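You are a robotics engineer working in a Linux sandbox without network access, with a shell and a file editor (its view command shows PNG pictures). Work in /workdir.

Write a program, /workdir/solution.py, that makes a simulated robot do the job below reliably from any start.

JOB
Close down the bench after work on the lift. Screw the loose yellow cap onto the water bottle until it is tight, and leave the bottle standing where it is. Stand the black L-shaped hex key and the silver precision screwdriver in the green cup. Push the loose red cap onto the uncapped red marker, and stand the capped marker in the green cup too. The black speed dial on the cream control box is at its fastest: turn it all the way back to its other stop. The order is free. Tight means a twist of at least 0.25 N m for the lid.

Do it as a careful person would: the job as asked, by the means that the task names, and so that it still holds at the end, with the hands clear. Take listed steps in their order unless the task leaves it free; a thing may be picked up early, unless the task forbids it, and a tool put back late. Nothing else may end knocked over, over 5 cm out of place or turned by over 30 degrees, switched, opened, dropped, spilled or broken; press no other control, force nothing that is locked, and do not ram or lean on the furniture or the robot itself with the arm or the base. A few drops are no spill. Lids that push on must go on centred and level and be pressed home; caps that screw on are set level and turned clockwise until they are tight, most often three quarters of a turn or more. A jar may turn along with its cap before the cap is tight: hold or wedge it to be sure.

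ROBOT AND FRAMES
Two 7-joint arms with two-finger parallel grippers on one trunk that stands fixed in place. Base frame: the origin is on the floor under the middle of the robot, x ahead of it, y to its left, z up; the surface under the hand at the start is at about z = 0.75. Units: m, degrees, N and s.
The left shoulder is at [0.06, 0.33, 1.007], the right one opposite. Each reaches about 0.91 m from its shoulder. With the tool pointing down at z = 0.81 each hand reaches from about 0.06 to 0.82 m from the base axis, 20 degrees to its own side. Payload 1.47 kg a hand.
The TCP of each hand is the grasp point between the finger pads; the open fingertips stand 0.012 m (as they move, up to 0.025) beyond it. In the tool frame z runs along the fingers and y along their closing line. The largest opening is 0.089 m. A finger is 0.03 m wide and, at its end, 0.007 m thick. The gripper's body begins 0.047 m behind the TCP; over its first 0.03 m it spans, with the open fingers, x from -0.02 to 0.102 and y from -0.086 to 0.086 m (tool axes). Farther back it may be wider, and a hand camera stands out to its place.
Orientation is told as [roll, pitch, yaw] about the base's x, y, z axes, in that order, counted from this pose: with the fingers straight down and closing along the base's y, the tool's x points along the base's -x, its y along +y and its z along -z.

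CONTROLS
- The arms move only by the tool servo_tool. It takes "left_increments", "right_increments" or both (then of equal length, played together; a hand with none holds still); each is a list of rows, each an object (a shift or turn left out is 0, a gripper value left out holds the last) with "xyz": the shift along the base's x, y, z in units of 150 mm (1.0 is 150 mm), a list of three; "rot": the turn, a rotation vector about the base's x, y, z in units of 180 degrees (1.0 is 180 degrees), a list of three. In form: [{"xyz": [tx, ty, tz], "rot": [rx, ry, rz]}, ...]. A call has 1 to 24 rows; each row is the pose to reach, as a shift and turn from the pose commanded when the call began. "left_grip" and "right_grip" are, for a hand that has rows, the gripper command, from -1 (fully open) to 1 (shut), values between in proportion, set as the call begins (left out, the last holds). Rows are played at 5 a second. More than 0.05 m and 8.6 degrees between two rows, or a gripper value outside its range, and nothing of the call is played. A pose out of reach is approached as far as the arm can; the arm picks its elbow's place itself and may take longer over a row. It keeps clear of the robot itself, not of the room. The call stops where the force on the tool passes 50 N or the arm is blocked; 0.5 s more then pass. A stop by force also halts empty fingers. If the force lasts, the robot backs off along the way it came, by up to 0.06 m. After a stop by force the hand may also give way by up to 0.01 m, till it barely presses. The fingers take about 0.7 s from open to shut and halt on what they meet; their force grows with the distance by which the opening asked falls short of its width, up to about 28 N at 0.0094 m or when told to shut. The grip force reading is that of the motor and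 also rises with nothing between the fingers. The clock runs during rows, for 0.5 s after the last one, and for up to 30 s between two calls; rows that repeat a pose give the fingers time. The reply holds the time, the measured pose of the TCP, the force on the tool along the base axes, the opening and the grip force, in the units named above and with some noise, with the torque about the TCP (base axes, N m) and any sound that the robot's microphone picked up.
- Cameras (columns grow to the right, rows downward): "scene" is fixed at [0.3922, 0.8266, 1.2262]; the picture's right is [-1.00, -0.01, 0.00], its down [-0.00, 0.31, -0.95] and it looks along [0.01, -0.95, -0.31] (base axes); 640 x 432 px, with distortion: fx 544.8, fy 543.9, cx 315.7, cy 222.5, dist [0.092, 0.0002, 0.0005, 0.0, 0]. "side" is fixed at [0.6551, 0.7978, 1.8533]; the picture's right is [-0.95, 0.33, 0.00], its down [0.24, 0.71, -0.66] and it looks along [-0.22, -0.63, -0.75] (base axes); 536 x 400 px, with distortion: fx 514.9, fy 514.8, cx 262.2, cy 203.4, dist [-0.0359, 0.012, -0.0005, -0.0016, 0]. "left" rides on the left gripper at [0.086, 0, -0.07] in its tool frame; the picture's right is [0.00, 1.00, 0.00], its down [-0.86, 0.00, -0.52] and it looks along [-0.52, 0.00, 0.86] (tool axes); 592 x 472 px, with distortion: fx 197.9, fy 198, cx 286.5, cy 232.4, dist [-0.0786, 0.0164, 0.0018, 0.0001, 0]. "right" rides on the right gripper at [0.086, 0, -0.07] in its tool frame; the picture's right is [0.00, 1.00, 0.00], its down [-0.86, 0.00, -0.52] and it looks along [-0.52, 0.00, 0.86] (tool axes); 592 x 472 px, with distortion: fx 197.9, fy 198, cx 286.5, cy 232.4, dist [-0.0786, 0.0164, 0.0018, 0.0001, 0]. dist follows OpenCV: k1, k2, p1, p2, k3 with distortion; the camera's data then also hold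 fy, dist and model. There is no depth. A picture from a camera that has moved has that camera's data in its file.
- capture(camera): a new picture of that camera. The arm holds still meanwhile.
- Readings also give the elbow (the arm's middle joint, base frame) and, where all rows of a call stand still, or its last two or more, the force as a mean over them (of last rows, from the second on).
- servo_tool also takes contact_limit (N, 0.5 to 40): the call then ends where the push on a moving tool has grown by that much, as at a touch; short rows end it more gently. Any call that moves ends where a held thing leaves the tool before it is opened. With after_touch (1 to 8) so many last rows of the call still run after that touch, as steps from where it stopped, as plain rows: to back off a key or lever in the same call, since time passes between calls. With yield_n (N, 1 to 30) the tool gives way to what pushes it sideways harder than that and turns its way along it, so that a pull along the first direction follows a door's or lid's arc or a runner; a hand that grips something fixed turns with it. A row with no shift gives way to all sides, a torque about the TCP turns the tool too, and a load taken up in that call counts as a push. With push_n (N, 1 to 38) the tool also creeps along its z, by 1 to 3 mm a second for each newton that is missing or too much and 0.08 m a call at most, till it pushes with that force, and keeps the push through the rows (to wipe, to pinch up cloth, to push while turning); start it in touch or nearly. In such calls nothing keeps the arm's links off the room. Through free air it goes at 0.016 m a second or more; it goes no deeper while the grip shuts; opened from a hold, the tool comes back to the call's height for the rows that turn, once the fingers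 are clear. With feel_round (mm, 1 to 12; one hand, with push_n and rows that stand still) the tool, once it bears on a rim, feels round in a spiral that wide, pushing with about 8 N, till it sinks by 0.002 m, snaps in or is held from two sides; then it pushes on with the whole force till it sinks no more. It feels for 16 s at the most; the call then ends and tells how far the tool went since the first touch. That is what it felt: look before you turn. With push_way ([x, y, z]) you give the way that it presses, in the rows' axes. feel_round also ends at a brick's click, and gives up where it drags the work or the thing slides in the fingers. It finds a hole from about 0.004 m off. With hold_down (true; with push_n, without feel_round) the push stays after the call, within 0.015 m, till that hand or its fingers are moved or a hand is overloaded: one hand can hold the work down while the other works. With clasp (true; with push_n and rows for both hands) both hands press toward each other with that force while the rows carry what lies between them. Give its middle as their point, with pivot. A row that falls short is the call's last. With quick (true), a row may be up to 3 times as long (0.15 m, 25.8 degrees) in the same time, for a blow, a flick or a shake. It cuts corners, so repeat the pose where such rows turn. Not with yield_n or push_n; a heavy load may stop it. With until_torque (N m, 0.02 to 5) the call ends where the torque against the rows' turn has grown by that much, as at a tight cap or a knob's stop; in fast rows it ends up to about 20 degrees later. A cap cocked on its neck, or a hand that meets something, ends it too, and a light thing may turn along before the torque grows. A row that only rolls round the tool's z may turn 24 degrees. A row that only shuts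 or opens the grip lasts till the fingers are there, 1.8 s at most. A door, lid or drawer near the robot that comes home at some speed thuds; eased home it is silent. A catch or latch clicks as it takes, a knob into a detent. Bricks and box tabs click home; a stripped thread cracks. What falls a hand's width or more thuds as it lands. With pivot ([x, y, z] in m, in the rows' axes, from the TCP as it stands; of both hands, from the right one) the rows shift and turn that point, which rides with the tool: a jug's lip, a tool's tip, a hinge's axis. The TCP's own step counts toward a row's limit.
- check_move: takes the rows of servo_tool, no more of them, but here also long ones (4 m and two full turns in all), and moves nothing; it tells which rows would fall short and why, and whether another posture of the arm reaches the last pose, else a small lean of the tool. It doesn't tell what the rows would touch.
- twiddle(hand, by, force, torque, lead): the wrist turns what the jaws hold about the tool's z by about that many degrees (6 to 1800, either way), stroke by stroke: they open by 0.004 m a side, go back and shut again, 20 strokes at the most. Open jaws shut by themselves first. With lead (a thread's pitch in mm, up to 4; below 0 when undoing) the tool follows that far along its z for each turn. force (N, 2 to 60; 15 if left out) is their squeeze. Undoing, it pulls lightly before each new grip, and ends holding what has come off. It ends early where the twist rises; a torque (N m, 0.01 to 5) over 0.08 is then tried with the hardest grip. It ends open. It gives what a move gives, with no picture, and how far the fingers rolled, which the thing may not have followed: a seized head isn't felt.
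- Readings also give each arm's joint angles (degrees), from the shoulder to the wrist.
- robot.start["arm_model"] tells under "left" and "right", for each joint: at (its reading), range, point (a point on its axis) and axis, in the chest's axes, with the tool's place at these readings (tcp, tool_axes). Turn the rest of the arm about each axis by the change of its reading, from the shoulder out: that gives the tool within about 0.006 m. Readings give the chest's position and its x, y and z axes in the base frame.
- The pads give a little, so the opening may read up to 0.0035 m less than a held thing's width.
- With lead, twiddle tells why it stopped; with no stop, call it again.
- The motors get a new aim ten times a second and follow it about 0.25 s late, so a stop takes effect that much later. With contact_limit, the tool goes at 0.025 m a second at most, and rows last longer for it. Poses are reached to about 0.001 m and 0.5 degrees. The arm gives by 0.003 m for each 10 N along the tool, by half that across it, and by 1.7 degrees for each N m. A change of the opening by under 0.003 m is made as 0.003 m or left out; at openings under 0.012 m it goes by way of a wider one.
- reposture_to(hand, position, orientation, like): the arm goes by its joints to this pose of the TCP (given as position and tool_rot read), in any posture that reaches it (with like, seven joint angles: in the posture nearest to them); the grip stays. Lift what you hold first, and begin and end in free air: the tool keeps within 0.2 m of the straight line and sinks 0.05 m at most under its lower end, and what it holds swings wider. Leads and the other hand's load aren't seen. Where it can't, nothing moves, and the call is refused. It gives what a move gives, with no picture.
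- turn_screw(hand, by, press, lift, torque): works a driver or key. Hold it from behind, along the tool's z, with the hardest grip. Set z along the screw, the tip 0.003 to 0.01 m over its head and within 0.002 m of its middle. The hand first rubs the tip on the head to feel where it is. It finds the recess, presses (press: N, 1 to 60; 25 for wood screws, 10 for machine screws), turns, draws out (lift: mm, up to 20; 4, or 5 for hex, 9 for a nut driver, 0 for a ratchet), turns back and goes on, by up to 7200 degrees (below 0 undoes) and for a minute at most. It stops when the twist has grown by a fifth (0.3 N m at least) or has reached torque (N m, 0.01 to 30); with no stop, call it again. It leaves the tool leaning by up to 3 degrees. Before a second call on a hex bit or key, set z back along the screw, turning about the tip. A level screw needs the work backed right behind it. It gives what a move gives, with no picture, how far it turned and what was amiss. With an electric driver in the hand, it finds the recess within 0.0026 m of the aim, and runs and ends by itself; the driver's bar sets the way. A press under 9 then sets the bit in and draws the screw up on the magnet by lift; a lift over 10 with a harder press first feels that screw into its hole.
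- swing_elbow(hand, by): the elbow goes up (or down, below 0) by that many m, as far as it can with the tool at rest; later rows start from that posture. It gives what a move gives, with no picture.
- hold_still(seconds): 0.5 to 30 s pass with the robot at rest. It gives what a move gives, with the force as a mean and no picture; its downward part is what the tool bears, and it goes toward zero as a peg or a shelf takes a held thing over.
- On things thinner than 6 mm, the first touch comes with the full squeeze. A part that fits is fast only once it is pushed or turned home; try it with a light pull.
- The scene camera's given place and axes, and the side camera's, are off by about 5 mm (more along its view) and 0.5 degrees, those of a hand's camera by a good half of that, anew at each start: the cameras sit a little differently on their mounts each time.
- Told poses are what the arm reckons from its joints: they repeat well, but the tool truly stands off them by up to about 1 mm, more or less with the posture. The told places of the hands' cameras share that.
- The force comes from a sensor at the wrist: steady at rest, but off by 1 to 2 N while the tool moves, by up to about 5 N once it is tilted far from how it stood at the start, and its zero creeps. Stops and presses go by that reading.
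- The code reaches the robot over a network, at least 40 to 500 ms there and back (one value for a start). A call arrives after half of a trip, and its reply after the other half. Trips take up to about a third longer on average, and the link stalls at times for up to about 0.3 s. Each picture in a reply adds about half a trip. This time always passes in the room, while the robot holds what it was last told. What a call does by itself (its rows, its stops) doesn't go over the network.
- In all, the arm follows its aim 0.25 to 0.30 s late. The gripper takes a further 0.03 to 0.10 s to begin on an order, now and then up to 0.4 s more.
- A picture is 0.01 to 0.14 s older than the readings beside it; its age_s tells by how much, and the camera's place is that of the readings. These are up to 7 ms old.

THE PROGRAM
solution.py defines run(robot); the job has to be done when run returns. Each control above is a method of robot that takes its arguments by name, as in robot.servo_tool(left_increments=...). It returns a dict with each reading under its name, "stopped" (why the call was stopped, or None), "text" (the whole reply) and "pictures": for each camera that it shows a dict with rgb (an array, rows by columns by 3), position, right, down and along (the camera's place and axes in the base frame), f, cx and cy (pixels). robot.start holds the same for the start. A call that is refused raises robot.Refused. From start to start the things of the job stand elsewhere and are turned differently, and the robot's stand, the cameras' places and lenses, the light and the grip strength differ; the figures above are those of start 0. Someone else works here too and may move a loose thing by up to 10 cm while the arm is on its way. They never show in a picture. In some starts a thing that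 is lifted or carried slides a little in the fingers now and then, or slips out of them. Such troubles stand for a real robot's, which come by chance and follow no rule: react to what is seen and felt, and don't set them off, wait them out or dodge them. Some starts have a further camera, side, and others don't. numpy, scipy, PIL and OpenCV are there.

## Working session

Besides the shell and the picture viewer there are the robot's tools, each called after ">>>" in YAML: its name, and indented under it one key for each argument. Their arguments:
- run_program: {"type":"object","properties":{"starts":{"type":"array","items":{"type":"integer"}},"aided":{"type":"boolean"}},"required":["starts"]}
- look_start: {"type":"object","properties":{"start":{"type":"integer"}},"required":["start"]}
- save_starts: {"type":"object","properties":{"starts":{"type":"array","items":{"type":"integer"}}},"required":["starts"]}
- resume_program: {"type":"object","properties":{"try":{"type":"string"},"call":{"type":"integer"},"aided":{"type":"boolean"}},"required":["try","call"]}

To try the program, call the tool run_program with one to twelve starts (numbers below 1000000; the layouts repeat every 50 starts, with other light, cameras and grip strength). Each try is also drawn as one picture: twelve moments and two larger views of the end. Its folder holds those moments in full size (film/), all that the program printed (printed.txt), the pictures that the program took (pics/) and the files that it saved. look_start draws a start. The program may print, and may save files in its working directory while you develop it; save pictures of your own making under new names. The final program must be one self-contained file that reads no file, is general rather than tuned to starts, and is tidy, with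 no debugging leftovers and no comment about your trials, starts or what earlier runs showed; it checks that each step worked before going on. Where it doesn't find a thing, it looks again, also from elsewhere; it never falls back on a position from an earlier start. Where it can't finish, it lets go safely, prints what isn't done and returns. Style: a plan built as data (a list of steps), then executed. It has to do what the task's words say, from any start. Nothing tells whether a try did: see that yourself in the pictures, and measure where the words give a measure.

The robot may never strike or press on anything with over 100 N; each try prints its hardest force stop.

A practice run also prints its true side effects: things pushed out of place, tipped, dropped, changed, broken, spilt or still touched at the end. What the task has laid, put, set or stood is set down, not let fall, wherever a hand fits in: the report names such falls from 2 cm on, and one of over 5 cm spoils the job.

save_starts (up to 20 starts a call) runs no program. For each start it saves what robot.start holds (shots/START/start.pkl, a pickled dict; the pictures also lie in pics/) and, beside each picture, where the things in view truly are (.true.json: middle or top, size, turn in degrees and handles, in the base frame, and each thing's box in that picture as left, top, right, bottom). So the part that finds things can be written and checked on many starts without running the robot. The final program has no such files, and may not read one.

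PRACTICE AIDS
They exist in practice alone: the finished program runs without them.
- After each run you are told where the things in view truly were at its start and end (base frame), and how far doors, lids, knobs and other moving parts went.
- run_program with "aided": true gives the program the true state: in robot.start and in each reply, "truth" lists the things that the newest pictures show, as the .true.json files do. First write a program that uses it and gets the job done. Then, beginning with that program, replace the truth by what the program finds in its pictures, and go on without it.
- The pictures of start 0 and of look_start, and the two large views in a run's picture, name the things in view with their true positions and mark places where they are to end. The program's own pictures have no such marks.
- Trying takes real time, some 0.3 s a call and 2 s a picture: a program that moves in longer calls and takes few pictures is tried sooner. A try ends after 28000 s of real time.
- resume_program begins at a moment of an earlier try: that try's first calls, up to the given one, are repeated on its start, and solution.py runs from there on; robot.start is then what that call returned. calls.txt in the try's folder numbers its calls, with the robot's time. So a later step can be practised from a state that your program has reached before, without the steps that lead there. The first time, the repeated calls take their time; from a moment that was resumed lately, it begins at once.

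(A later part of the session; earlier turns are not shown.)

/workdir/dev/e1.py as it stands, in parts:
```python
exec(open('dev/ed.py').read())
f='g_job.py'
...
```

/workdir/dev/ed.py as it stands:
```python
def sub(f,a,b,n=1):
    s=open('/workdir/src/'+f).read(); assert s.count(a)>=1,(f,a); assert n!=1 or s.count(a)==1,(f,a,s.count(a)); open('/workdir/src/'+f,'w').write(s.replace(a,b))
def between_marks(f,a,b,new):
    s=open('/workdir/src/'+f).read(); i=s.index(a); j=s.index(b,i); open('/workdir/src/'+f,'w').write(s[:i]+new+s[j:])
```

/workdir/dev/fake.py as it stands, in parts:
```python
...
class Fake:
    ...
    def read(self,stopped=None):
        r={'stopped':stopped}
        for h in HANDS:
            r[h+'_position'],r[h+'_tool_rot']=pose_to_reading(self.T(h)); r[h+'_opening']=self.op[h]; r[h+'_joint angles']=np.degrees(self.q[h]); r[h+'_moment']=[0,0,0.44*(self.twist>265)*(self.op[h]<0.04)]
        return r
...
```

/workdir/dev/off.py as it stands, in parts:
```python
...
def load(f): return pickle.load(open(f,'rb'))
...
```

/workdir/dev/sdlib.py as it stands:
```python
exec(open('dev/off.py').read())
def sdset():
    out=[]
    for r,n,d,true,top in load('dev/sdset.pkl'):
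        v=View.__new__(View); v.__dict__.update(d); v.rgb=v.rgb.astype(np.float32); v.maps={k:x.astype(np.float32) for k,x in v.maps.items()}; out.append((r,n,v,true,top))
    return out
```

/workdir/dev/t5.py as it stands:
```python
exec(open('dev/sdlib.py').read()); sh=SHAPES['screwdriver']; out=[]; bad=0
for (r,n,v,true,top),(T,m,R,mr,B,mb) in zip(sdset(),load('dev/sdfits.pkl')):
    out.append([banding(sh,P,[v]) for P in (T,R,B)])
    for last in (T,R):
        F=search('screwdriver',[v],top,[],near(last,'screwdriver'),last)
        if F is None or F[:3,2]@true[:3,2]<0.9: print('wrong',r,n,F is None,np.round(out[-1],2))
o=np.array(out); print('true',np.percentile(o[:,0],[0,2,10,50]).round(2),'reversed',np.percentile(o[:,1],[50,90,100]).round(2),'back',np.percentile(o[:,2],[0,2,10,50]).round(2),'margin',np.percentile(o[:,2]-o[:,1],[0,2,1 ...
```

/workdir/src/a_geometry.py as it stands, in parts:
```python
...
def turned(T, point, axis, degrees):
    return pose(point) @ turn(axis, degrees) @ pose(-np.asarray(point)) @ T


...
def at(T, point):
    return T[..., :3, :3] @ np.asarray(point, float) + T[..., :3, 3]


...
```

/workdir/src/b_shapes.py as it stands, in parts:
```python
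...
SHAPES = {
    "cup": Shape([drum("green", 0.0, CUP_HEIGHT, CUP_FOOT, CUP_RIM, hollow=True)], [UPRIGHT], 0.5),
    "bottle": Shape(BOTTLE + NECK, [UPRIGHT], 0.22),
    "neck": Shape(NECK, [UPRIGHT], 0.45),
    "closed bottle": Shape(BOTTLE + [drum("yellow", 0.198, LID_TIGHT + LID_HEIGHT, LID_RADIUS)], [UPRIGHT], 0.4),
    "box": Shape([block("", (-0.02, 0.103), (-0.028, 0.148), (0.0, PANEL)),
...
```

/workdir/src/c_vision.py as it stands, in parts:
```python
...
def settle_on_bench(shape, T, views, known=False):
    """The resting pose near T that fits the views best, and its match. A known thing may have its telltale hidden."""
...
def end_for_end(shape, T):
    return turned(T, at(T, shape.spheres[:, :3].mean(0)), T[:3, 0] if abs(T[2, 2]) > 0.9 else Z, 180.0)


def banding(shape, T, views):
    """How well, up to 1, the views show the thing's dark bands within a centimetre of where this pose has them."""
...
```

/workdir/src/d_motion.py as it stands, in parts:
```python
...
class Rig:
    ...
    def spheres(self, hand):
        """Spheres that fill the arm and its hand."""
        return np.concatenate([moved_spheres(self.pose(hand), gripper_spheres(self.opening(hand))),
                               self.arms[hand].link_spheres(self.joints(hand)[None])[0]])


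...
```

```bash
cd /workdir && cat > dev/t7.py <<'E'
exec(open('dev/sdlib.py').read()); sh=SHAPES['screwdriver']
for (r,n,v,true,top),(T,m,R,mr,B,mb) in zip(sdset(),load('dev/sdfits.pkl')):
    F,fm=settle_on_bench(sh,R,[v],known=True)
    O,om=settle_on_bench(sh,end_for_end(sh,F),[v])
    bF,bO=banding(sh,F,[v]),banding(sh,O,[v])
    if not om+0.5*(bO-bF)>fm+0.03:
        print(r,n,'rev',round(fm,2),round(bF,2),'other',round(om,2),round(bO,2),'true',round(m,2),round(banding(sh,T,[v]),2),'off',np.round((np.linalg.inv(T)@O)[:3,3]*1000,1),'start off',np.round((np.linalg.inv(T)@end_for_end(sh,F))[:3,3]*1000,1), 'dot', (F[:3,2]@T[:3,2]).round(2))
E
time python dev/t7.py; sed -n 275,310p src/c_vision.py
```

```text
034_start69 116 rev 0.71 0.19 other 0.66 0.06 true 0.8 0.7 off [ -0.3   0.  -14.6] start off [ -0.5   0.  -27.8] dot -1.0
037_start112 216 rev 0.67 0.41 other 0.64 0.08 true 0.75 0.75 off [ -0.4   0.  -15.8] start off [ -0.7   0.  -30. ] dot -1.0
037_start113 148 rev 0.67 0.39 other 0.62 0.09 true 0.74 0.83 off [ -0.2   0.  -15. ] start off [ -0.9   0.  -28.6] dot -1.0
037_start113 151 rev 0.67 0.21 other 0.6 0.11 true 0.74 0.77 off [  0.1   0.  -16.4] start off [ -0.4   0.  -26.3] dot -1.0
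037_start115 149 rev 0.7 0.37 other 0.68 0.3 true 0.8 0.81 off [  0.    0.  -13.5] start off [  0.3   0.  -29.3] dot -1.0
037_start115 152 rev 0.69 0.2 other 0.64 0.01 true 0.77 0.77 off [  0.2   0.  -16. ] start off [  0.1   0.  -27.4] dot -1.0
037_start118 136 rev 0.71 0.23 other 0.67 0.08 true 0.79 0.71 off [ -0.5   0.  -14. ] start off [ -1.3   0.  -28.2] dot -1.0
037_start120 182 rev 0.73 0.54 other 0.76 0.15 true 0.78 0.75 off [ -0.7   0.  -11.7] start off [ -0.9   0.  -27.7] dot -1.0
038_start112 154 rev 0.67 0.37 other 0.65 0.15 true 0.75 0.68 off [ -0.3   0.  -13.8] start off [ -0.5   0.  -28.7] dot -1.0
038_start128 147 rev 0.74 0.26 other 0.7 0.35 true 0.79 0.57 off [ -0.5   0.  -15.1] start off [ -2.    0.  -29.5] dot -1.0
045_start81 159 rev 0.72 0.39 other 0.7 0.4 true 0.82 0.78 off [ -0.    0.  -12.3] start off [  0.4   0.  -29. ] dot -1.0
045_start81 162 rev 0.68 0.17 other 0.64 0.19 true 0.76 0.74 off [ -0.    0.  -14.1] start off [  0.5   0.  -26.7] dot -1.0
    return [patch for patch in (Patch(view, shape, T, blur) for view in views) if patch.usable]


def best_views(shape, T, views, count=3):
    """Those of the views that show most of the thing, and from nearest."""
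    def worth(patch):
        return patch.share ** 2 / np.linalg.norm(patch.view.camera[:3, 3] - at(T, shape.middle))
    return [patch.view for patch in sorted(patches_of(shape, T, views, 0.9), key=worth, reverse=True)[:count]]


def match_of(shape, T, views, blur=0.9):
    """How well the views show the cues of the thing at this pose: 1 is perfect; a hidden cue tells nothing."""
    shares, overlaps = np.full(len(shape.cues), 1e-6), np.zeros(len(shape.cues))
    for patch in patches_of(shape, T, views, blur):
        shares, overlaps = shares + patch.shares, overlaps + patch.shares * patch.overlaps(T)
    hidden = np.maximum(0.25 - shares, 0.0)
    return float(np.exp(np.log((overlaps + hidden * 0.6 * shape.least_match) / (shares + hidden) + 1e-3).mean()))


def is_there(shape, T, views, least):
    """Whether one of the views has the thing's place in plain sight, and its cues there."""
    return any(patch.shares.min() > 0.5 and patch.overlaps(T).min() > least
               for patch in patches_of(shape, T, views, 1.6))


def refine(shape, T, views, shifts, spins=(), about=None, blurs=(3.0, 1.6, 0.8)):
    """Fits a pose to the views. The shifts and spins (round about) are the errors that it is likely to have.

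    Besides, each view may see the thing shifted by the error of its own camera.
    """
    about = shape.middle if about is None else about
    centre, lever = at(T, about), np.linalg.norm(shape.outline - about, axis=1).max()
    twists = block_diag(np.reshape(shifts, (-1, 3)), np.reshape(spins, (-1, 3)))
    count, amounts, seeing = len(twists), np.zeros(len(twists) + 3 * len(views)), []
    for k, view in enumerate(views):
        sight = centre - view.camera[:3, 3]
real	0m15.974s
user	0m15.066s
sys	0m0.855s
```

```bash
cd /workdir && cat > /tmp/e.py <<'E'
exec(open('dev/ed.py').read())
sub('c_vision.py','''    return turned(T, at(T, shape.spheres[:, :3].mean(0)), T[:3, 0] if abs(T[2, 2]) > 0.9 else Z, 180.0)
''','''    bulk = np.average(shape.spheres[:, :3], 0, shape.spheres[:, 3] + 0.001)
    return turned(T, at(T, bulk), T[:3, 0] if abs(T[2, 2]) > 0.9 else Z, 180.0)
''')
E
python /tmp/e.py; grep -n "end_for_end" src/*.py; cat build.sh; ./build.sh dev; time python dev/t7.py; python dev/t5.py
```

```text
src/c_vision.py:402:def end_for_end(shape, T):
src/c_vision.py:439:        other, other_match = settle_on_bench(shape, end_for_end(shape, T), views)
src/f_handling.py:170:            self.things[name] = end_for_end(shape, self.things[name])
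#!/bin/bash
# build.sh [dev]
cd /workdir; cat src/[a-z]_*.py > solution.py; [ "$1" = dev ] && cat dev/debug.py >> solution.py; python -c "import ast;ast.parse(open('solution.py').read())"
true [0.5  0.66 0.71 0.79] reversed [0.15 0.24 0.5 ] back [0.18 0.55 0.71 0.79] margin [0.   0.34 0.52 0.64]
real	0m16.547s
user	0m15.807s
sys	0m0.904s
```

```bash
cd /workdir && cat src/f_handling.py; cat dev/surv.py | head -40
```

```text
# ---------------------------------------------------------------- picking up and setting down

@dataclass
class Hold:
    """How a lying thing may be taken: the least, best and most of each measure."""
    along: tuple            # the place on its axis
    lean: tuple             # the fingers' lean toward its free end, degrees
    free_end: float         # 1 or -1: the way along its axis to the end that sticks out of the hand
    roll: float = 12.0


HOLDS = {
    "key": [Hold((0.077, 0.084, 0.087), (36.0, 47.0, 56.0), -1.0, roll=0.0),
            Hold((0.011, 0.012, 0.015), (36.0, 45.0, 52.0), 1.0, roll=0.0)],
    "screwdriver": [Hold((0.095, 0.109, 0.115), (15.0, 38.0, 50.0), -1.0)],
    "marker": [Hold((0.012, 0.036, 0.052), (-15.0, 10.0, 45.0), 1.0)],
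    "capped marker": [Hold((0.008, 0.015, 0.024), (20.0, 42.0, 55.0), 1.0),
                      Hold((0.111, 0.12, 0.127), (20.0, 42.0, 55.0), -1.0)],
    "cap": [Hold((0.03, 0.037, 0.042), (15.0, 35.0, 55.0), -1.0)],
    "lid": [Hold((0.013, 0.014, 0.015), (50.0, 55.0, 58.0), -1.0, roll=0.0)],
}
UPRIGHT_HOLDS = {"lid": (0.0055, 50.0), "cap": (0.023, 25.0)}       # the fingertips' height, the most lean
PLAY = 0.016                                                        # by which the fingers open wider than a thing
WELL_INSIDE = 0.13                                                  # from the bench's edge, where a load is carried
HOLLOW = 0.2                                                        # the least hollowness of an open end


def centred(grip):
    """The grip after the pads have brought the thing's axis into the plane between them."""
    axis, point = grip[:3, 2], at(grip, (0, 0, max(0.0, -grip[:3, 3] @ grip[:3, 2])))
    hinge = unit(np.cross(axis, axis * (1, 0, 1)) + 1e-12)
    return shifted(turned(grip, point, hinge, np.degrees(abs(np.arcsin(axis[1])))), -point[1] * Y)


def awkwardness(T):
    """How far a tool pose is from pointing down with its fingers side by side."""
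    return T[2, 2] + 2 * abs(T[2, 1])


class Handler(Bench):
    """Takes things from the bench and sets them down on it."""

    def __init__(self, robot):
        super().__init__(robot)
        self.given_up = []

    def grasps(self, name, T, anyhow=False, count=500):
        """Tool poses that take the resting thing, and how well each agrees with its hold."""
        random = self.random
        if not SHAPES[name].has_heading(T):
            height, most = UPRIGHT_HOLDS[name]
            lean = random.uniform(-25, 52 if anyhow else most, count) * (random.random(count) < 0.6)
            if T[2, 2] < 0 and not anyhow:
                lean, height = random.uniform(50, 58, count), height - 0.003
            poses = straddle(T[:3, 3], random.uniform(-180, 180, count), lean, 0.0, WIDTHS[name], TABLE + height)
            return poses, -0.05 * abs(lean)
        holds, length = HOLDS[name], np.ptp(SHAPES[name].outline[:, 2])
        if anyhow:
            along = (min(0.012, 0.4 * length), 0.5 * length, min(max(length - 0.008, 0.6 * length), 0.11))
            lean = (0.0, 38.0 * (name == "key"), 8.0 if name == "lid" else 52.0)
            holds = [Hold(along, lean, end, holds[0].roll) for end in (1.0, -1.0)]
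        poses, merits = [], []
        for rank, hold in enumerate(holds):
            along, lean = random.triangular(*hold.along, count), random.uniform(hold.lean[0], hold.lean[2], count)
            roll = hold.roll * random.uniform(-1, 1, count) * (random.random(count) < 0.5)
            poses.append(straddle(T[:3, 3] + along[:, None] * T[:3, 2], bearing(hold.free_end * T[:3, 2]), lean, roll,
                                  WIDTHS[name] + PLAY, TABLE + (0.0018 if name == "key" else 0.003)))
            merits.append(-25 * abs(along - hold.along[1]) - 0.02 * abs(lean - hold.lean[1]) - 0.06 * abs(roll)
                          - 0.5 * rank)
        return np.concatenate(poses), np.concatenate(merits)

    def choose_grasps(self, name, hands, suits=None, anyhow=False, failed=()):
        """Hands and grasps, the best first; suits tells how well a hand and grip serve what comes next."""
        T, choices = self.locate(name), []
        poses, merits = self.grasps(name, T, anyhow)
        for hand in hands:
            space = self.space(hand, [name, OTHER[hand]], WIDTHS[name] + PLAY)
            total = merits + space.merits(poses)
            usable = np.isfinite(total)
            descents = shifted(poses[usable], HOVER * np.arange(0.5, 2.1, 0.5)[:, None, None] * Z)
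            total[usable] += 100 * np.clip(space.hand_gaps(descents).min(0), -0.02, 0.014)
            best = best_first(total, 40)
            for k in best[np.isfinite(space.merits(shifted(poses[best], HOVER * Z)))][::3]:
                later = suits(hand, np.linalg.inv(poses[k]) @ T) if suits else 0.0
                choices.append((total[k] + later - failed.count(hand), hand, poses[k]))
        return [choice[1:] for choice in sorted(choices, key=lambda choice: -choice[0]) if np.isfinite(choice[0])]

    def ease(self, name, hand):
        """How readily the hand gets at the thing: 1 if it has a choice of grasps, less if few or if it gave up."""
        if self.carrier(name):
            return 10.0 if self.carrier(name) == hand else -10.0
        return min(len(self.choose_grasps(name, [hand])), 5) / 5 - self.given_up.count((name, hand))

    def hover_over(self, name, choices):
        """Takes a hand over the thing for one of the grasps; gives the hand and its grip, or None."""
        for hand in dict.fromkeys(hand for hand, _ in choices):
            self.make_way(OTHER[hand], self.things[name][:3, 3])
            grasps = np.array([grasp for h, grasp in choices if h == hand][:5])
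            k = self.go(hand, shifted(grasps, HOVER * Z), WIDTHS[name] + PLAY, lambda k: grasps[k][None])
            if k is not None:
                return hand, np.linalg.inv(grasps[k]) @ self.things[name]
        return None

    def close_in(self, hand, name, grip):
        """Lowers the open fingers round the thing, looking on the way; False if it is no longer there."""
        for height in (0.024, 0.0):
            last, views = self.things[name], [self.look(hand)]
            self.notice_changes(views, name)
            T = self.refit(name, views)
            if T is None or apart(name, last, T) > 0.015:
                return False
            grasp = T @ np.linalg.inv(grip)
            if self.space(hand, [name]).hand_gaps(grasp) < 0.001:
                return False
            self.line(hand, shifted(grasp, (self.rig.pose(hand) - grasp)[2, 3] * Z))
            self.line(hand, shifted(grasp, height * Z), step=0.005 if height else 0.003, contact_limit=4.0)
            if self.rig.pose(hand)[2, 3] > grasp[2, 3] + height + 0.003:
                return False
        return True

    def grip(self, hand, name):
        """Shuts the fingers on the thing between them; opens them again and gives False if they miss it."""
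        if name == "key":
            self.fingers(hand, 0.013)
            self.press(hand, -Z, 3.0, rows=8)
        self.fingers(hand, 0.0)
        if abs(self.rig.opening(hand) - WIDTHS[name]) > min(0.004, 0.4 * WIDTHS[name]):
            self.fingers(hand, WIDTHS[name] + PLAY)
            return False
        self.held[hand] = name, centred(np.linalg.inv(self.rig.pose(hand)) @ self.things.pop(name))
        return True

    def lift_inward(self, hand):
        """Lifts a load from near the bench's edge toward its middle; False if it is well inside, or has no way."""
        outline = apply(self.carried(hand), SHAPES[self.held[hand][0]].outline[::6])
        if inset(self.top, outline).min() > WELL_INSIDE - 0.02:
            return False
        start, space = self.rig.pose(hand), self.space(hand)
        shifts = self.random.uniform((-0.14, -0.14, HOVER), (0.14, 0.14, HOVER), (400, 3))
        low, goals = shifted(start, 0.02 * Z), shifted(start, shifts)
        from_edge = np.minimum(inset(self.top, outline + shifts[:, None]).min(-1), WELL_INSIDE)
        merits = space.merits(goals, 0.02) + 60 * from_edge - 20 * np.linalg.norm(shifts[:, :2], axis=1)
        for goal in goals[best_first(np.where(from_edge > inset(self.top, outline).min(), merits, -np.inf), 90)[::3]]:
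            path = np.array([low, low, *between(low, goal, 0.02), goal])
            if space.is_free(path, 0.01) and self.can_follow(hand, space, path):
                self.play(hand, path)
                return True
        return False

    def find_mouth(self, name, hands):
        """Looks at the ends of a fallen lid or cap and gives its pose the open end at the origin; False if unsure."""
        shape, hollows, views = SHAPES[name], {}, []
        length, lies = shape.outline[:, 2].max(), shape.has_heading(self.locate(name))
        for height, way in ((0.0, -1.0), (length, 1.0)):
            end, outward = at(self.locate(name), height * Z), way * self.things[name][:3, 2]
            wanted = -unit(outward + 0.6 * Z)
            for hand in sorted(hands, key=lambda hand: -SIDE[hand] * end[1]) if outward[2] > -0.9 else []:
                self.make_way(OTHER[hand], end)
                view = self.watch(hand, end, (-20, 55), (0.06, 0.14), lambda sights: 12 * sights @ wanted)
                if view:
                    views.append(view)
                    if self.refit(name, views) is not None and unit(view.camera[:3, 3] - end) @ outward > 0.4:
                        hollows[way] = hollowness(view, self.things[name], height, WIDTHS[name] / 2)
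                    break
        if not hollows or lies != shape.has_heading(self.locate(name)):
            return False
        if hollows.get(1.0, HOLLOW) > hollows.get(-1.0, HOLLOW):
            self.things[name] = end_for_end(shape, self.things[name])
        return True

    def take(self, name, hands, suits=None, anyhow=False, lift=HOVER):
        """Picks a thing up, first setting it right way up or in a better place if need be; gives the hand."""
        free, hands = ([hand for hand in some if hand not in self.held] for some in (HANDS, hands))
        failed, moves = [], 0
        for _ in range(10):
            upset = (name in UPRIGHT_HOLDS and not anyhow
                     and (name in self.fallen or SHAPES[name].has_heading(self.locate(name))))
            if upset and not self.find_mouth(name, free):
                continue
            upward = self.locate(name)[2, 2]
            righting = upset and upward < (0.5 if name == "lid" else -0.5)
            choices = self.choose_grasps(name, *((free, None) if righting else (hands, suits)), anyhow, failed)
            reached = self.hover_over(name, choices)
            if reached is None and (anyhow or moves == 3):
                break
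            if reached is None:
                moves += 1
                self.move_aside(name, free)
                continue
            hand, grip = reached
            taken = self.close_in(hand, name, grip) and self.grip(hand, name)
            if not (taken and lift == HOVER and self.lift_inward(hand)):
                self.shift(hand, (lift if taken else HOVER) * Z, step=0.02)
            if not taken:
                failed.append(hand)
            elif righting:
                self.set_down(hand, SHAPES[name].rests[int(upward < -0.5)])
            else:
                return hand
        self.given_up += [(name, hand) for hand in hands]
        self.look_elsewhere(name)
        raise Trouble(f"found no way to pick up the {name}")

    def move_aside(self, name, hands):
        """Brings a thing to a better place. Upright fingers hold the thin key badly, so it is slid if it can be."""
        hand = self.take(name, hands, anyhow=True, lift=0.0015 if name == "key" else HOVER)
        if name != "key" or not self.slide(hand):
            self.set_down(hand)

    def good_places(self, hand, rests, costs=0.0):
        """The resting poses for the load that are roomy and from where it is easy to take again, the best first."""
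        name, grip = self.held[hand]
        shape, opening = SHAPES[name], WIDTHS[name] + PLAY
        space = self.space(hand, [OTHER[hand]], opening)
        outlines = apply(rests, shape.outline[::6])
        room, from_edge = space.tree.query(outlines + 0.02 * Z)[0].min(-1), inset(self.top, outlines).min(-1)
        merits = (space.merits(rests @ np.linalg.inv(grip)) + 40 * np.minimum(room, 0.11)
                  + 50 * np.minimum(from_edge, 0.1) - costs)
        best = best_first(np.where(from_edge > 0.02, merits, -np.inf), 150)
        grasps, liking = self.grasps(name, rests[0], count=40)
        again = rests[best] @ np.linalg.inv(rests[0]) @ grasps[liking.argmax()]
        merits[best] += np.max([self.space(h, [name, OTHER[h]], opening, loaded=False).merits(again) for h in HANDS]
                               + [np.full(len(best), -3.0)], 0)
        return rests[best[best_first(merits[best], 30)]]

    def leave_at(self, hand, rest):
        """Lowers the load until it rests, lets go and looks where it is."""
        name, grip = self.held[hand]
        self.line(hand, shifted(rest @ np.linalg.inv(grip), -0.004 * Z), step=0.003, contact_limit=3.0)
        self.things[name] = rest
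        self.release(hand, PLAY)
        self.shift(hand, HOVER * Z, step=0.02)
        self.refit(name, [self.look(hand)])

    def slide(self, hand):
        """Takes the load just over the bench to a better place nearby; False if there is no clear way to one."""
        name, grip = self.held[hand]
        start, T, space = self.rig.pose(hand), self.carried(hand), self.space(hand)
        *shift, spin = self.random.uniform((-0.13, -0.13, 0.0, -100), (0.13, 0.13, 0.0, 100), (600, 4)).T
        rests = shifted(turned(T, start[:3, 3], Z, spin), np.transpose(shift) - 0.0015 * Z)
        for rest in self.good_places(hand, rests, 6 * np.linalg.norm(shift, axis=0) + 0.005 * abs(spin)):
            path = between(start, shifted(rest @ np.linalg.inv(grip), 0.0015 * Z), 0.012, 5.0)
            if space.is_free(path, min(0.006, space.hand_gaps(start) - 0.001)) and self.can_follow(hand, space, path):
                self.play(hand, path)
                self.leave_at(hand, shifted(self.carried(hand), -0.0015 * Z))
                return True
        return False

    def set_down(self, hand, rest=None):
        """Lays the load on a free place in front of the robot."""
        name, grip = self.held[hand]
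        shape, count = SHAPES[name], 600
        spins = turn(Z, np.arange(0, 360, 5.0) if shape.round else [0.0])
        rests = [T for rest in (shape.rests if rest is None else [rest]) for T in rest @ spins]
        rest = min(rests, key=lambda rest: awkwardness(rest @ np.linalg.inv(grip)))
        moves = (pose(self.random.uniform((0.42, -0.35, 0.0), (0.62, 0.35, 0.0), (count, 3)))
                 @ turn(Z, self.random.uniform(-180, 180, count)))
        rests = self.good_places(hand, moves @ shifted(rest, -at(rest, shape.middle) * (1, 1, 0)))[:6]
        goals = rests @ np.linalg.inv(grip)
        if len(goals):
            self.make_way(OTHER[hand], goals[0, :3, 3])
        k = self.go(hand, shifted(goals, 0.04 * Z), onward=lambda k: goals[k][None])
        if k is None:
            raise Trouble(f"found no place to set down the {name}")
        self.notice_changes([self.look(hand)])
        self.leave_at(hand, rests[k])
"""Offline re-run of the first survey on stored runs; also the best look-alike of each thing."""
exec(open('dev/off.py').read())
runs=sys.argv[1:]
for r in runs:
    ns=[n for n in looks_of('runs/'+r) if n not in (0,900)]
    first=[0,900]+ns[:4]
    ds=[load(f'runs/{r}/s%03d.pkl'%n) for n in first+ns[4:6]]
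    job,_=job_at(r,ns[4]); job.things={}; job.held={}; job.in_cup={}; job.earlier=[]; job.wood=dict.fromkeys(HANDS,WOOD)
    job.truth={}
    for d in ds[:6]: job.truth.update(d['truth'])
    job.top=None; views=[job.view(*d['stance']) for d in ds[:6]]
    job.top=find_bench_top(job.without_others(views))
    for v in views: v.back_with(job.top)
    out=[]
    for name in job.loose:
        vs=job.without_others(views,name); T=search(name,vs,job.top,[])
        if T is None: out.append(name[:3]+' NONE'); continue
        job.things[name]=T; e=err(job,name,T); e=-1 if e is None else np.linalg.norm(e[:2])
        s='%s %.2f%s'%(name[:3],settle_on_bench(SHAPES[name],T,vs)[1],' ERR%.0f'%e if e>6 else ' ?'*int(e<0))
        if name in ('screwdriver','key','lid','cap'):
            hv=[v.hiding(alike=pieces_of(name,T)) for v in vs]; lm=SHAPES[name].least_match; SHAPES[name].least_match=0.3
            F=search(name,hv,job.top,[]); SHAPES[name].least_match=lm
            if F is not None: s+='(%.2f@%d,%d)'%(settle_on_bench(SHAPES[name],F,hv)[1],*(100*centre(name,F)[:2]))
        out.append(s)
    print(r,' '.join(out),flush=True)
```

```bash
cd /workdir && sed -n 1,340p src/g_job.py
```

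```text
# ---------------------------------------------------------------- the job

SNUG, TIGHT, TIGHTEN_TO = 0.2, 0.3, 0.4     # N m on the lid
LEAST_TURN = 100.0                          # a lid that binds within fewer degrees is cocked
OVERHANG = 0.095                            # nearer to the cup's axis, what leans out of it is in a hand's way


def inside_cup(spheres):
    """By how much the spheres, in the cup's frame, keep inside its wall where they are below its rim."""
    height = spheres[..., 2] / CUP_HEIGHT
    room = CUP_FOOT - 0.001 + (CUP_RIM - CUP_FOOT) * height - np.linalg.norm(spheres[..., :2], axis=-1)
    return np.where(height < 1, room - spheres[..., 3], 1.0).min(-1)


def from_cup_wall(spheres):
    height = np.minimum(spheres[..., 2], CUP_HEIGHT)
    beside = CUP_FOOT + (CUP_RIM - CUP_FOOT) * height / CUP_HEIGHT - np.linalg.norm(spheres[..., :2], axis=-1)
    return (np.hypot(beside, spheres[..., 2] - height) - spheres[..., 3]).min(-1)


def standing_in_cup(shape, upward, feet, tops, spins):
    """Poses, in the cup's frame, of a thing that stands on its floor at feet and points to tops at its rim's height."""
    foot = shape.outline[:, 2].max() if upward < 0 else 0.0
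    T = frame(feet, upward * (tops + CUP_HEIGHT * Z - feet), X) @ turn(Z, spins) @ pose(-foot * Z)
    return shifted(T, Z * (CUP_FLOOR - apply(T, shape.outline[::3])[..., 2].min(-1, keepdims=True)))


def way_out(name, spots):
    """The shift per metre of rise that draws a thing out of the cup; a round one goes along its axis, off the rim."""
    slopes = spots[..., :3, 2] / spots[..., 2:3, 2]
    at_rim = (spots[..., :3, 3] + slopes * (CUP_HEIGHT - spots[..., 2:3, 3])) * (1, 1, 0)
    too_far = np.maximum(np.linalg.norm(at_rim, axis=-1, keepdims=True) - (CUP_RIM - PEN_RADIUS - 0.009), 0.0)
    return slopes - unit(at_rim) * too_far / CUP_HEIGHT if SHAPES[name].round else Z


class Job(Handler):
    """The steps of the job. Each can be begun again after a Trouble."""

    def __init__(self, robot):
        super().__init__(robot)
        self.holder, self.tried_holders, self.lid_turn, self.dial, self.snags = None, [], 0.0, -DIAL_SWING, []

    # ---- the bottle

    def over_neck(self, sides):
        """Upright tool poses with the fingers round the lid as it sits on the bottle."""
        height = LID_LOOSE + 0.0045 + fingertip(WIDTHS["lid"])
        return tool(self.things["bottle"][:3, 3] + height * Z, sides)

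    def bottle_holds(self, hand, *leave_out):
        """Tool poses that hold the bottle from various sides with the neck in view, and their merits, best first."""
        sides, lean, height = self.random.uniform((0, 85, 0.118), (10, 91, 0.125), (36 * 12, 3)).T
        sides = sides + np.repeat(np.arange(0.0, 360.0, 10.0), 12)
        poses = tool(self.things["bottle"][:3, 3] + height[:, None] * Z, sides, lean) @ pose(-0.007 * Z)
        space, turner = self.space(hand, leave_out, FULL_OPEN, loaded=False), self.rig.arms[OTHER[hand]]
        befores = poses @ pose(-0.075 * Z)
        merits = space.merits(poses) + 0.5 * space.merits(befores) + 0.2 * space.merits(shifted(befores, 0.1 * Z))
        best = 12 * np.arange(36) + merits.reshape(36, 12).argmax(1)
        poses, merits = poses[best], merits[best]
        turning = self.over_neck(np.arange(-180.0, 180.0, 30.0))
        postures, comfort = turner.solve(turning)
        turning_arm = np.concatenate([turner.link_spheres(postures)[comfort.argmax()],
                                      moved_spheres(turning, gripper_spheres(0.04)[:7]).reshape(-1, 4)])
        links = space.arm.link_spheres(space.arm.solve(poses)[0])
        room, from_base = least_gap(links, turning_arm), least_gap(links, np.r_[turner.shoulder, 0.0][None])
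        merits += 15 * np.minimum(room, 0.1) + 10 * np.minimum(from_base, 0.3) + 3 * min(comfort.max(), 0.35)
        best = best_first(np.where((room > 0.02) & (comfort.max() > 0), merits, -np.inf), 8)
        return poses[best], merits[best]

    def hold_bottle(self, hand):
        for _ in range(4):
            last = self.locate("bottle")
            self.make_way(OTHER[hand], last[:3, 3])
            holds = self.bottle_holds(hand)[0]
            befores = holds @ pose(-0.075 * Z)
            k = self.go(hand, shifted(befores, 0.1 * Z), FULL_OPEN, lambda k: np.array([befores[k], holds[k]]))
            if k is None:
                break
            for goal in (befores[k], holds[k]):
                views = [self.look(hand)]
                self.notice_changes(views, "bottle")
                T = self.refit_bottle(views)
                if T is None or apart("bottle", last, T) > 0.015:
                    break
                if self.line(hand, shifted(goal, (T - last)[:3, 3]), step=0.005, contact_limit=4.0):
                    self.line(hand, befores[k], step=0.02)
                    break
            else:
                self.holder = hand
                self.fingers(hand, 2 * BOTTLE_RADIUS + 0.006)
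                self.fingers(hand, 0.0)
                if abs(self.rig.opening(hand) - 2 * BOTTLE_RADIUS) < 0.008:
                    return
                self.free_bottle()
        raise Trouble("found no way to hold the bottle")

    def refit_bottle(self, views):
        """Finds the bottle by its neck where that is near and plain to see, else, if it stands free, by all of it."""
        neck, cleared = SHAPES["neck"], self.without_others(views, "bottle")
        T = refine(neck, self.things["bottle"], cleared, (0.003 * X, 0.003 * Y, 0.001 * Z))
        if match_of(neck, T, cleared) > neck.least_match:
            self.things["bottle"] = shifted(T, (TABLE - T[2, 3]) * Z)
        elif not self.holder:
            return self.refit("bottle", views)
        return self.things["bottle"]

    def free_bottle(self):
        if self.holder:
            hand, self.holder = self.holder, None
            self.fingers(hand, FULL_OPEN)
            self.line(hand, self.rig.pose(hand) @ pose(-0.075 * Z), step=0.02)

    def seats(self, grip, rise):
        """Tool poses that have the lid level over the neck, turned every way."""
        return (shifted(self.things["bottle"], (BOTTLE_HEIGHT + rise) * Z) @ turn(Z, np.arange(0.0, 360.0, 5.0))
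                @ np.linalg.inv(grip))

    def without_ring(self, views):
        return [view.hiding(alike=pieces_of("neck", self.things["bottle"])[:1]) for view in views]

    def look_at_lid(self, hand, and_neck=False):
        views = [self.look(hand), self.look(self.holder)]
        if and_neck:
            self.refit_bottle(views)
        if patches_of(SHAPES["lid"], self.carried(hand), self.without_others(views[1:], "lid", "bottle"), 0.9):
            self.refit_load(hand, [view.unglared("yellow") for view in self.without_ring(views)], "bottle")
        return self.carried(hand)

    def sits_well(self, lid):
        offset = lid[:3, 3] - self.things["bottle"][:3, 3]
        return np.linalg.norm(offset[:2]) < 0.006 and offset[2] < LID_LOOSE + 0.0025 and lid[2, 2] > 0.993

    def sink_lid(self, hand, reach):
        """Aims the lid at the neck and lowers it, feeling round so many mm if it stands up; True if it sits well."""
        for looks in range(3):
            lid = self.look_at_lid(hand, and_neck=looks == 0)
            level = frame(self.things["bottle"][:3, 3] + (BOTTLE_HEIGHT + 0.003) * Z, Z, lid[:3, 0])
            self.line(hand, level @ np.linalg.inv(self.held[hand][1]), step=0.004, contact_limit=3.0)
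            if apart("lid", lid, level) < 0.002:
                break
        self.shift(hand, -0.014 * Z, step=0.0012, contact_limit=3.0)
        if not self.sits_well(self.carried(hand)):
            self.press(hand, -Z, 8.0, feel_round=reach)
        return self.sits_well(self.look_at_lid(hand))

    def seat_lid(self, hand):
        """Sets the held lid level on the neck, turned so that the holder sees it past the fingers, and lets go."""
        seats = self.seats(self.held[hand][1], 0.016)
        across = abs(seats[:, :3, 0] @ self.rig.pose(self.holder)[:3, 1])
        best = best_first(self.space(hand).merits(seats) - 4 * abs(across - 0.5), 24)[::3]
        there = self.go(hand, seats[best], onward=lambda k: shifted(seats[best[k]], -0.026 * Z)[None]) is not None
        for reach in (4.0, 5.0, 7.0) if there else ():
            if self.sink_lid(hand, reach):
                self.things["lid"] = self.carried(hand)
                return self.leave_lid(hand)
            self.shift(hand, 0.02 * Z, step=0.004)
        self.free_bottle()
        self.set_down(hand)
        raise Trouble("could not set the lid on the neck")

    def leave_lid(self, hand):
        self.release(hand)
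        self.shift(hand, 0.025 * Z)

    def lid_on_neck(self):
        """The lid's pose if the hands see it on the neck, else None."""
        shape, seat = SHAPES["lid in hand"], shifted(self.things["bottle"], LID_LOOSE * Z)
        self.things["lid"] = seat
        views = self.without_ring(self.without_others([self.look(hand) for hand in HANDS], "lid", "bottle"))
        sight = unit(self.rig.pose(self.holder)[:3, 2] * (1, 1, 0))
        self.things["lid"] = refine(shape, seat, views, (0.002 * X, 0.002 * Y, 0.002 * Z), [0.08 * sight])
        if match_of(shape, self.things["lid"], views) < shape.least_match:
            self.fallen["lid"] = self.things.pop("lid")[:3, 3]
        return self.things.get("lid")

    def grip_lid(self, hand):
        """Shuts the upright fingers on the lid, with the wrist wound back; gives the twist that is read with none."""
        arm, starts = self.rig.arms[hand], self.over_neck(np.arange(-180.0, 180.0, 5.0))
        postures, comfort = arm.solve(starts)
        best = best_first(np.where(comfort > 0.1, -arm.roll * postures[:, 6], -np.inf), 30)[::3]
        k = self.go(hand, shifted(starts[best], 0.025 * Z), WIDTHS["lid"] + 0.012,
                    lambda k: starts[best[k]] @ turn(Z, np.arange(0.0, 130.0, 15.0)))
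        if k is None or self.line(hand, starts[best[k]], step=0.005, contact_limit=4.0):
            raise Trouble("found no way to grip the lid on the bottle")
        at_rest = self.rig.moment(hand)[2]
        self.fingers(hand, 0.0)
        if abs(self.rig.opening(hand) - WIDTHS["lid"]) > 0.003:
            raise Trouble("the fingers missed the lid on the bottle")
        return at_rest

    def twist_lid(self, hand, angles, **options):
        T = self.rig.pose(hand)
        stopped = self.play(hand, turned(T, T[:3, 3], Z, -np.asarray(angles)), **options)
        self.lid_turn -= np.degrees(difference(T, self.rig.pose(hand))[1][2])
        return stopped

    def turn_lid(self, hand, at_rest):
        """Turns the gripped lid clockwise as far as the wrist goes; True if it took the torque before that.

        A stop by torque lets the hand spring back, so the last degrees go in steps, each with the twist read.
        """
        def room():
            return 168 - self.rig.arms[hand].roll * np.degrees(self.rig.joints(hand)[6])

        for _ in range(3):
            if room() < 24:
                return False
            if self.twist_lid(hand, np.arange(8.0, min(161.0, room() - 4), 8.0), push_n=6.0, until_torque=SNUG):
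                break
        twists = [0.0]
        while twists[-1] < TIGHTEN_TO and len(twists) < 20 and room() > 0:
            self.twist_lid(hand, [2.0] * 3)
            twists.append(self.rig.moment(hand)[2] - at_rest)
        return twists[-1] >= TIGHT

    def lift_lid(self, hand):
        """Turns a gripped lid that does not sit well back, and takes it off unless its thread holds it."""
        if 0 < self.lid_turn < LEAST_TURN:
            self.twist_lid(hand, -np.arange(8.0, self.lid_turn + 16, 8.0))
        T = self.rig.pose(hand)
        if self.shift(hand, 0.014 * Z, step=0.001, contact_limit=8.0):
            self.line(hand, T, step=0.002)
            return self.leave_lid(hand)
        self.held[hand], self.lid_turn = ("lid", centred(np.linalg.inv(T) @ self.things.pop("lid"))), 0.0
        self.shift(hand, 0.015 * Z)

    def screw_lid(self, hand):
        """Seats the lid if need be and turns it, stroke by stroke, until it is tight."""
        for _ in range(6):
            if self.carrier("lid"):
                self.seat_lid(hand)
            if self.lid_on_neck() is None:
                raise Trouble("the lid is not on the neck")
            well = self.lid_turn > LEAST_TURN or self.sits_well(self.things["lid"])
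            at_rest = self.grip_lid(hand)
            well &= self.rig.opening(hand) < WIDTHS["lid"] + 0.001      # a cocked lid holds the fingers wider
            tight = well and self.turn_lid(hand, at_rest)
            if not well or (tight and self.lid_turn < LEAST_TURN) or (not tight and self.lid_turn > 800):
                self.lift_lid(hand)
                continue
            self.leave_lid(hand)
            if tight:
                return
        raise Trouble("the lid does not get tight")

    def close_bottle(self):
        self.locate("bottle")
        merits = {hand: self.bottle_holds(hand, "lid", OTHER[hand])[1].max(initial=-np.inf) + 0.7 * SIDE[hand]
                  - 2.0 * (hand in self.held) - 1.5 * self.tried_holders.count(hand) for hand in HANDS}
        holder = max(HANDS, key=merits.get)
        hand = OTHER[holder]
        self.tried_holders.append(holder)
        if holder in self.held:
            self.set_down(holder)
        if "lid" in self.missing():
            self.survey()
        if "lid" in self.things and self.things["lid"][2, 3] < TABLE + 0.1:
            space = self.space(hand, ["lid", holder], WIDTHS["lid"])
            self.take("lid", [hand], lambda _, grip: 0.3 * space.merits(self.seats(grip, 0.0)).max())
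        self.hold_bottle(holder)
        self.screw_lid(hand)
        self.join("bottle", "lid", "closed bottle")
        self.free_bottle()

    # ---- the dial

    def dial_strokes(self, hand, count=500):
        """Paths along which the fingers, astride the dial's bar, turn it past its slow stop; the best first."""
        box, random = self.things["box"], self.random
        lean, back = random.uniform(-15, 52, count), random.choice((0.0, 180.0), count, p=(0.8, 0.2))
        first, last = random.uniform(-22, 22, (2, count)) * random.choice((0.0, 0.5, 1.0), count)
        part, rolls = np.linspace(0, 1, 22)[:, None], np.maximum(abs(first), abs(last))
        sides = bearing(box[:3, 0]) + self.dial + part * (DIAL_SWING + 13 - self.dial) + back
        paths = np.swapaxes(straddle(at(box, (0, 0, DIAL_TOP - 0.005)), sides, lean, first + part * (last - first),
                                     0.018, TABLE + DIAL_TOP - 0.0125), 0, 1)
        space = self.space(hand, [OTHER[hand]], 0.02)
        merits = -0.08 * rolls - 0.01 * abs(lean - 15) - back / 180
        for k, rise in ((0, 0.0), (7, 0.0), (14, 0.0), (-1, 0.0), (0, 0.04), (-1, 0.04)):
            usable = np.isfinite(merits)
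            merits[usable] += space.merits(shifted(paths[usable, k], rise * Z), 0.003) / 6
        best = best_first(merits, 6)
        return paths[best], merits[best], rolls[best]

    def read_dial(self, hand):
        """Looks at the box from where the hand is; False if it is not where it was or the dial can't be read."""
        last, view = self.things["box"], self.look(hand)
        box = self.refit("box", [view])
        angle = None if box is None else dial_angle(box, view)
        self.dial = self.dial if angle is None else angle
        return angle is not None and np.linalg.norm((box - last)[:3, 3]) < 0.012

    def turn_dial(self):
        for _ in range(4):
            last = self.locate("box")
            hand, (paths, _, rolls) = max(((hand, self.dial_strokes(hand)) for hand in HANDS),
                                          key=lambda choice: max(choice[1][1], default=-np.inf))
            self.make_way(OTHER[hand], last[:3, 3])
            k = self.go(hand, shifted(paths[:, 0], 0.04 * Z), 0.03,
                        lambda k: np.array([*paths[k], shifted(paths[k, -1], 0.04 * Z)]))
            if k is None:
                break
            planned = self.dial
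            if not self.read_dial(hand) or abs(self.dial - planned) > 10:
                continue
            path, roll = self.things["box"] @ np.linalg.inv(last) @ paths[k], np.radians(rolls[k])
            self.line(hand, shifted(path[0], 0.02 * Z), 0.02)
            if not self.line(hand, path[0], step=0.003, contact_limit=3.0):
                self.fingers(hand, DIAL_WIDTH * np.cos(roll) + 0.011 * np.sin(roll) + 0.0015)
                self.play(hand, path[1:], until_torque=0.3)
                self.release(hand, 0.011)
            self.shift(hand, 0.04 * Z)
            self.fingers(hand, 0.04)
            if self.read_dial(hand) and self.dial > DIAL_SWING - 7:
                return
        raise Trouble("the dial did not get to its slow stop")

    # ---- the marker

    def meetings(self, marker_hand, cap_hand, count=2500):
        """Poses of the two hands, low over bare bench, with the cap home on the marker; the best first."""
        grips = [np.linalg.inv(self.held[hand][1]) for hand in (marker_hand, cap_hand)]
        side, rise, spin, askew = self.random.uniform((15, 5, -180, -25), (165, 70, 180, 25), (count, 4)).T
        axes = (turn(Z, side * SIDE[cap_hand]) @ turn(Y, -rise))[:, :3, 0]
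        points = self.random.uniform((0.42, -0.28, 0.86), (0.62, 0.28, 1.1), (count, 3))
        joint = frame(points, axes, X)
        cameras = [bearing(at(grip, self.mounts[marker_hand][:3, 3])) for grip in grips]
        quarter = cameras[0] - cameras[1] + self.random.choice((-90.0, 90.0), count) + askew
        markers = joint @ turn(Z, spin) @ pose(-BARREL_END * Z) @ grips[0]
        caps = joint @ turn(Z, spin + quarter) @ grips[1]
        merits = -0.02 * abs(askew) - 8 * points[:, 2] - 1.5 * markers[:, 2, 2] - 2 * (inset(self.top, points) < 0.14)
        for name in set(TALL) & set(self.things):
            merits += 15 * np.minimum(np.linalg.norm((points - self.things[name][:3, 3])[:, :2], axis=1), 0.13)
        for hand, poses in ((marker_hand, markers), (cap_hand, caps), (cap_hand, shifted(caps, 0.05 * axes)),
                            (marker_hand, markers @ pose(-0.06 * Z)), (cap_hand, caps @ pose(-0.06 * Z))):
            usable = np.isfinite(merits)
            merits[usable] += self.space(hand, [OTHER[hand], "marker", "cap"]).merits(poses[usable], 0.035) * 0.6
        best = best_first(merits, 60)
        if len(best):
```

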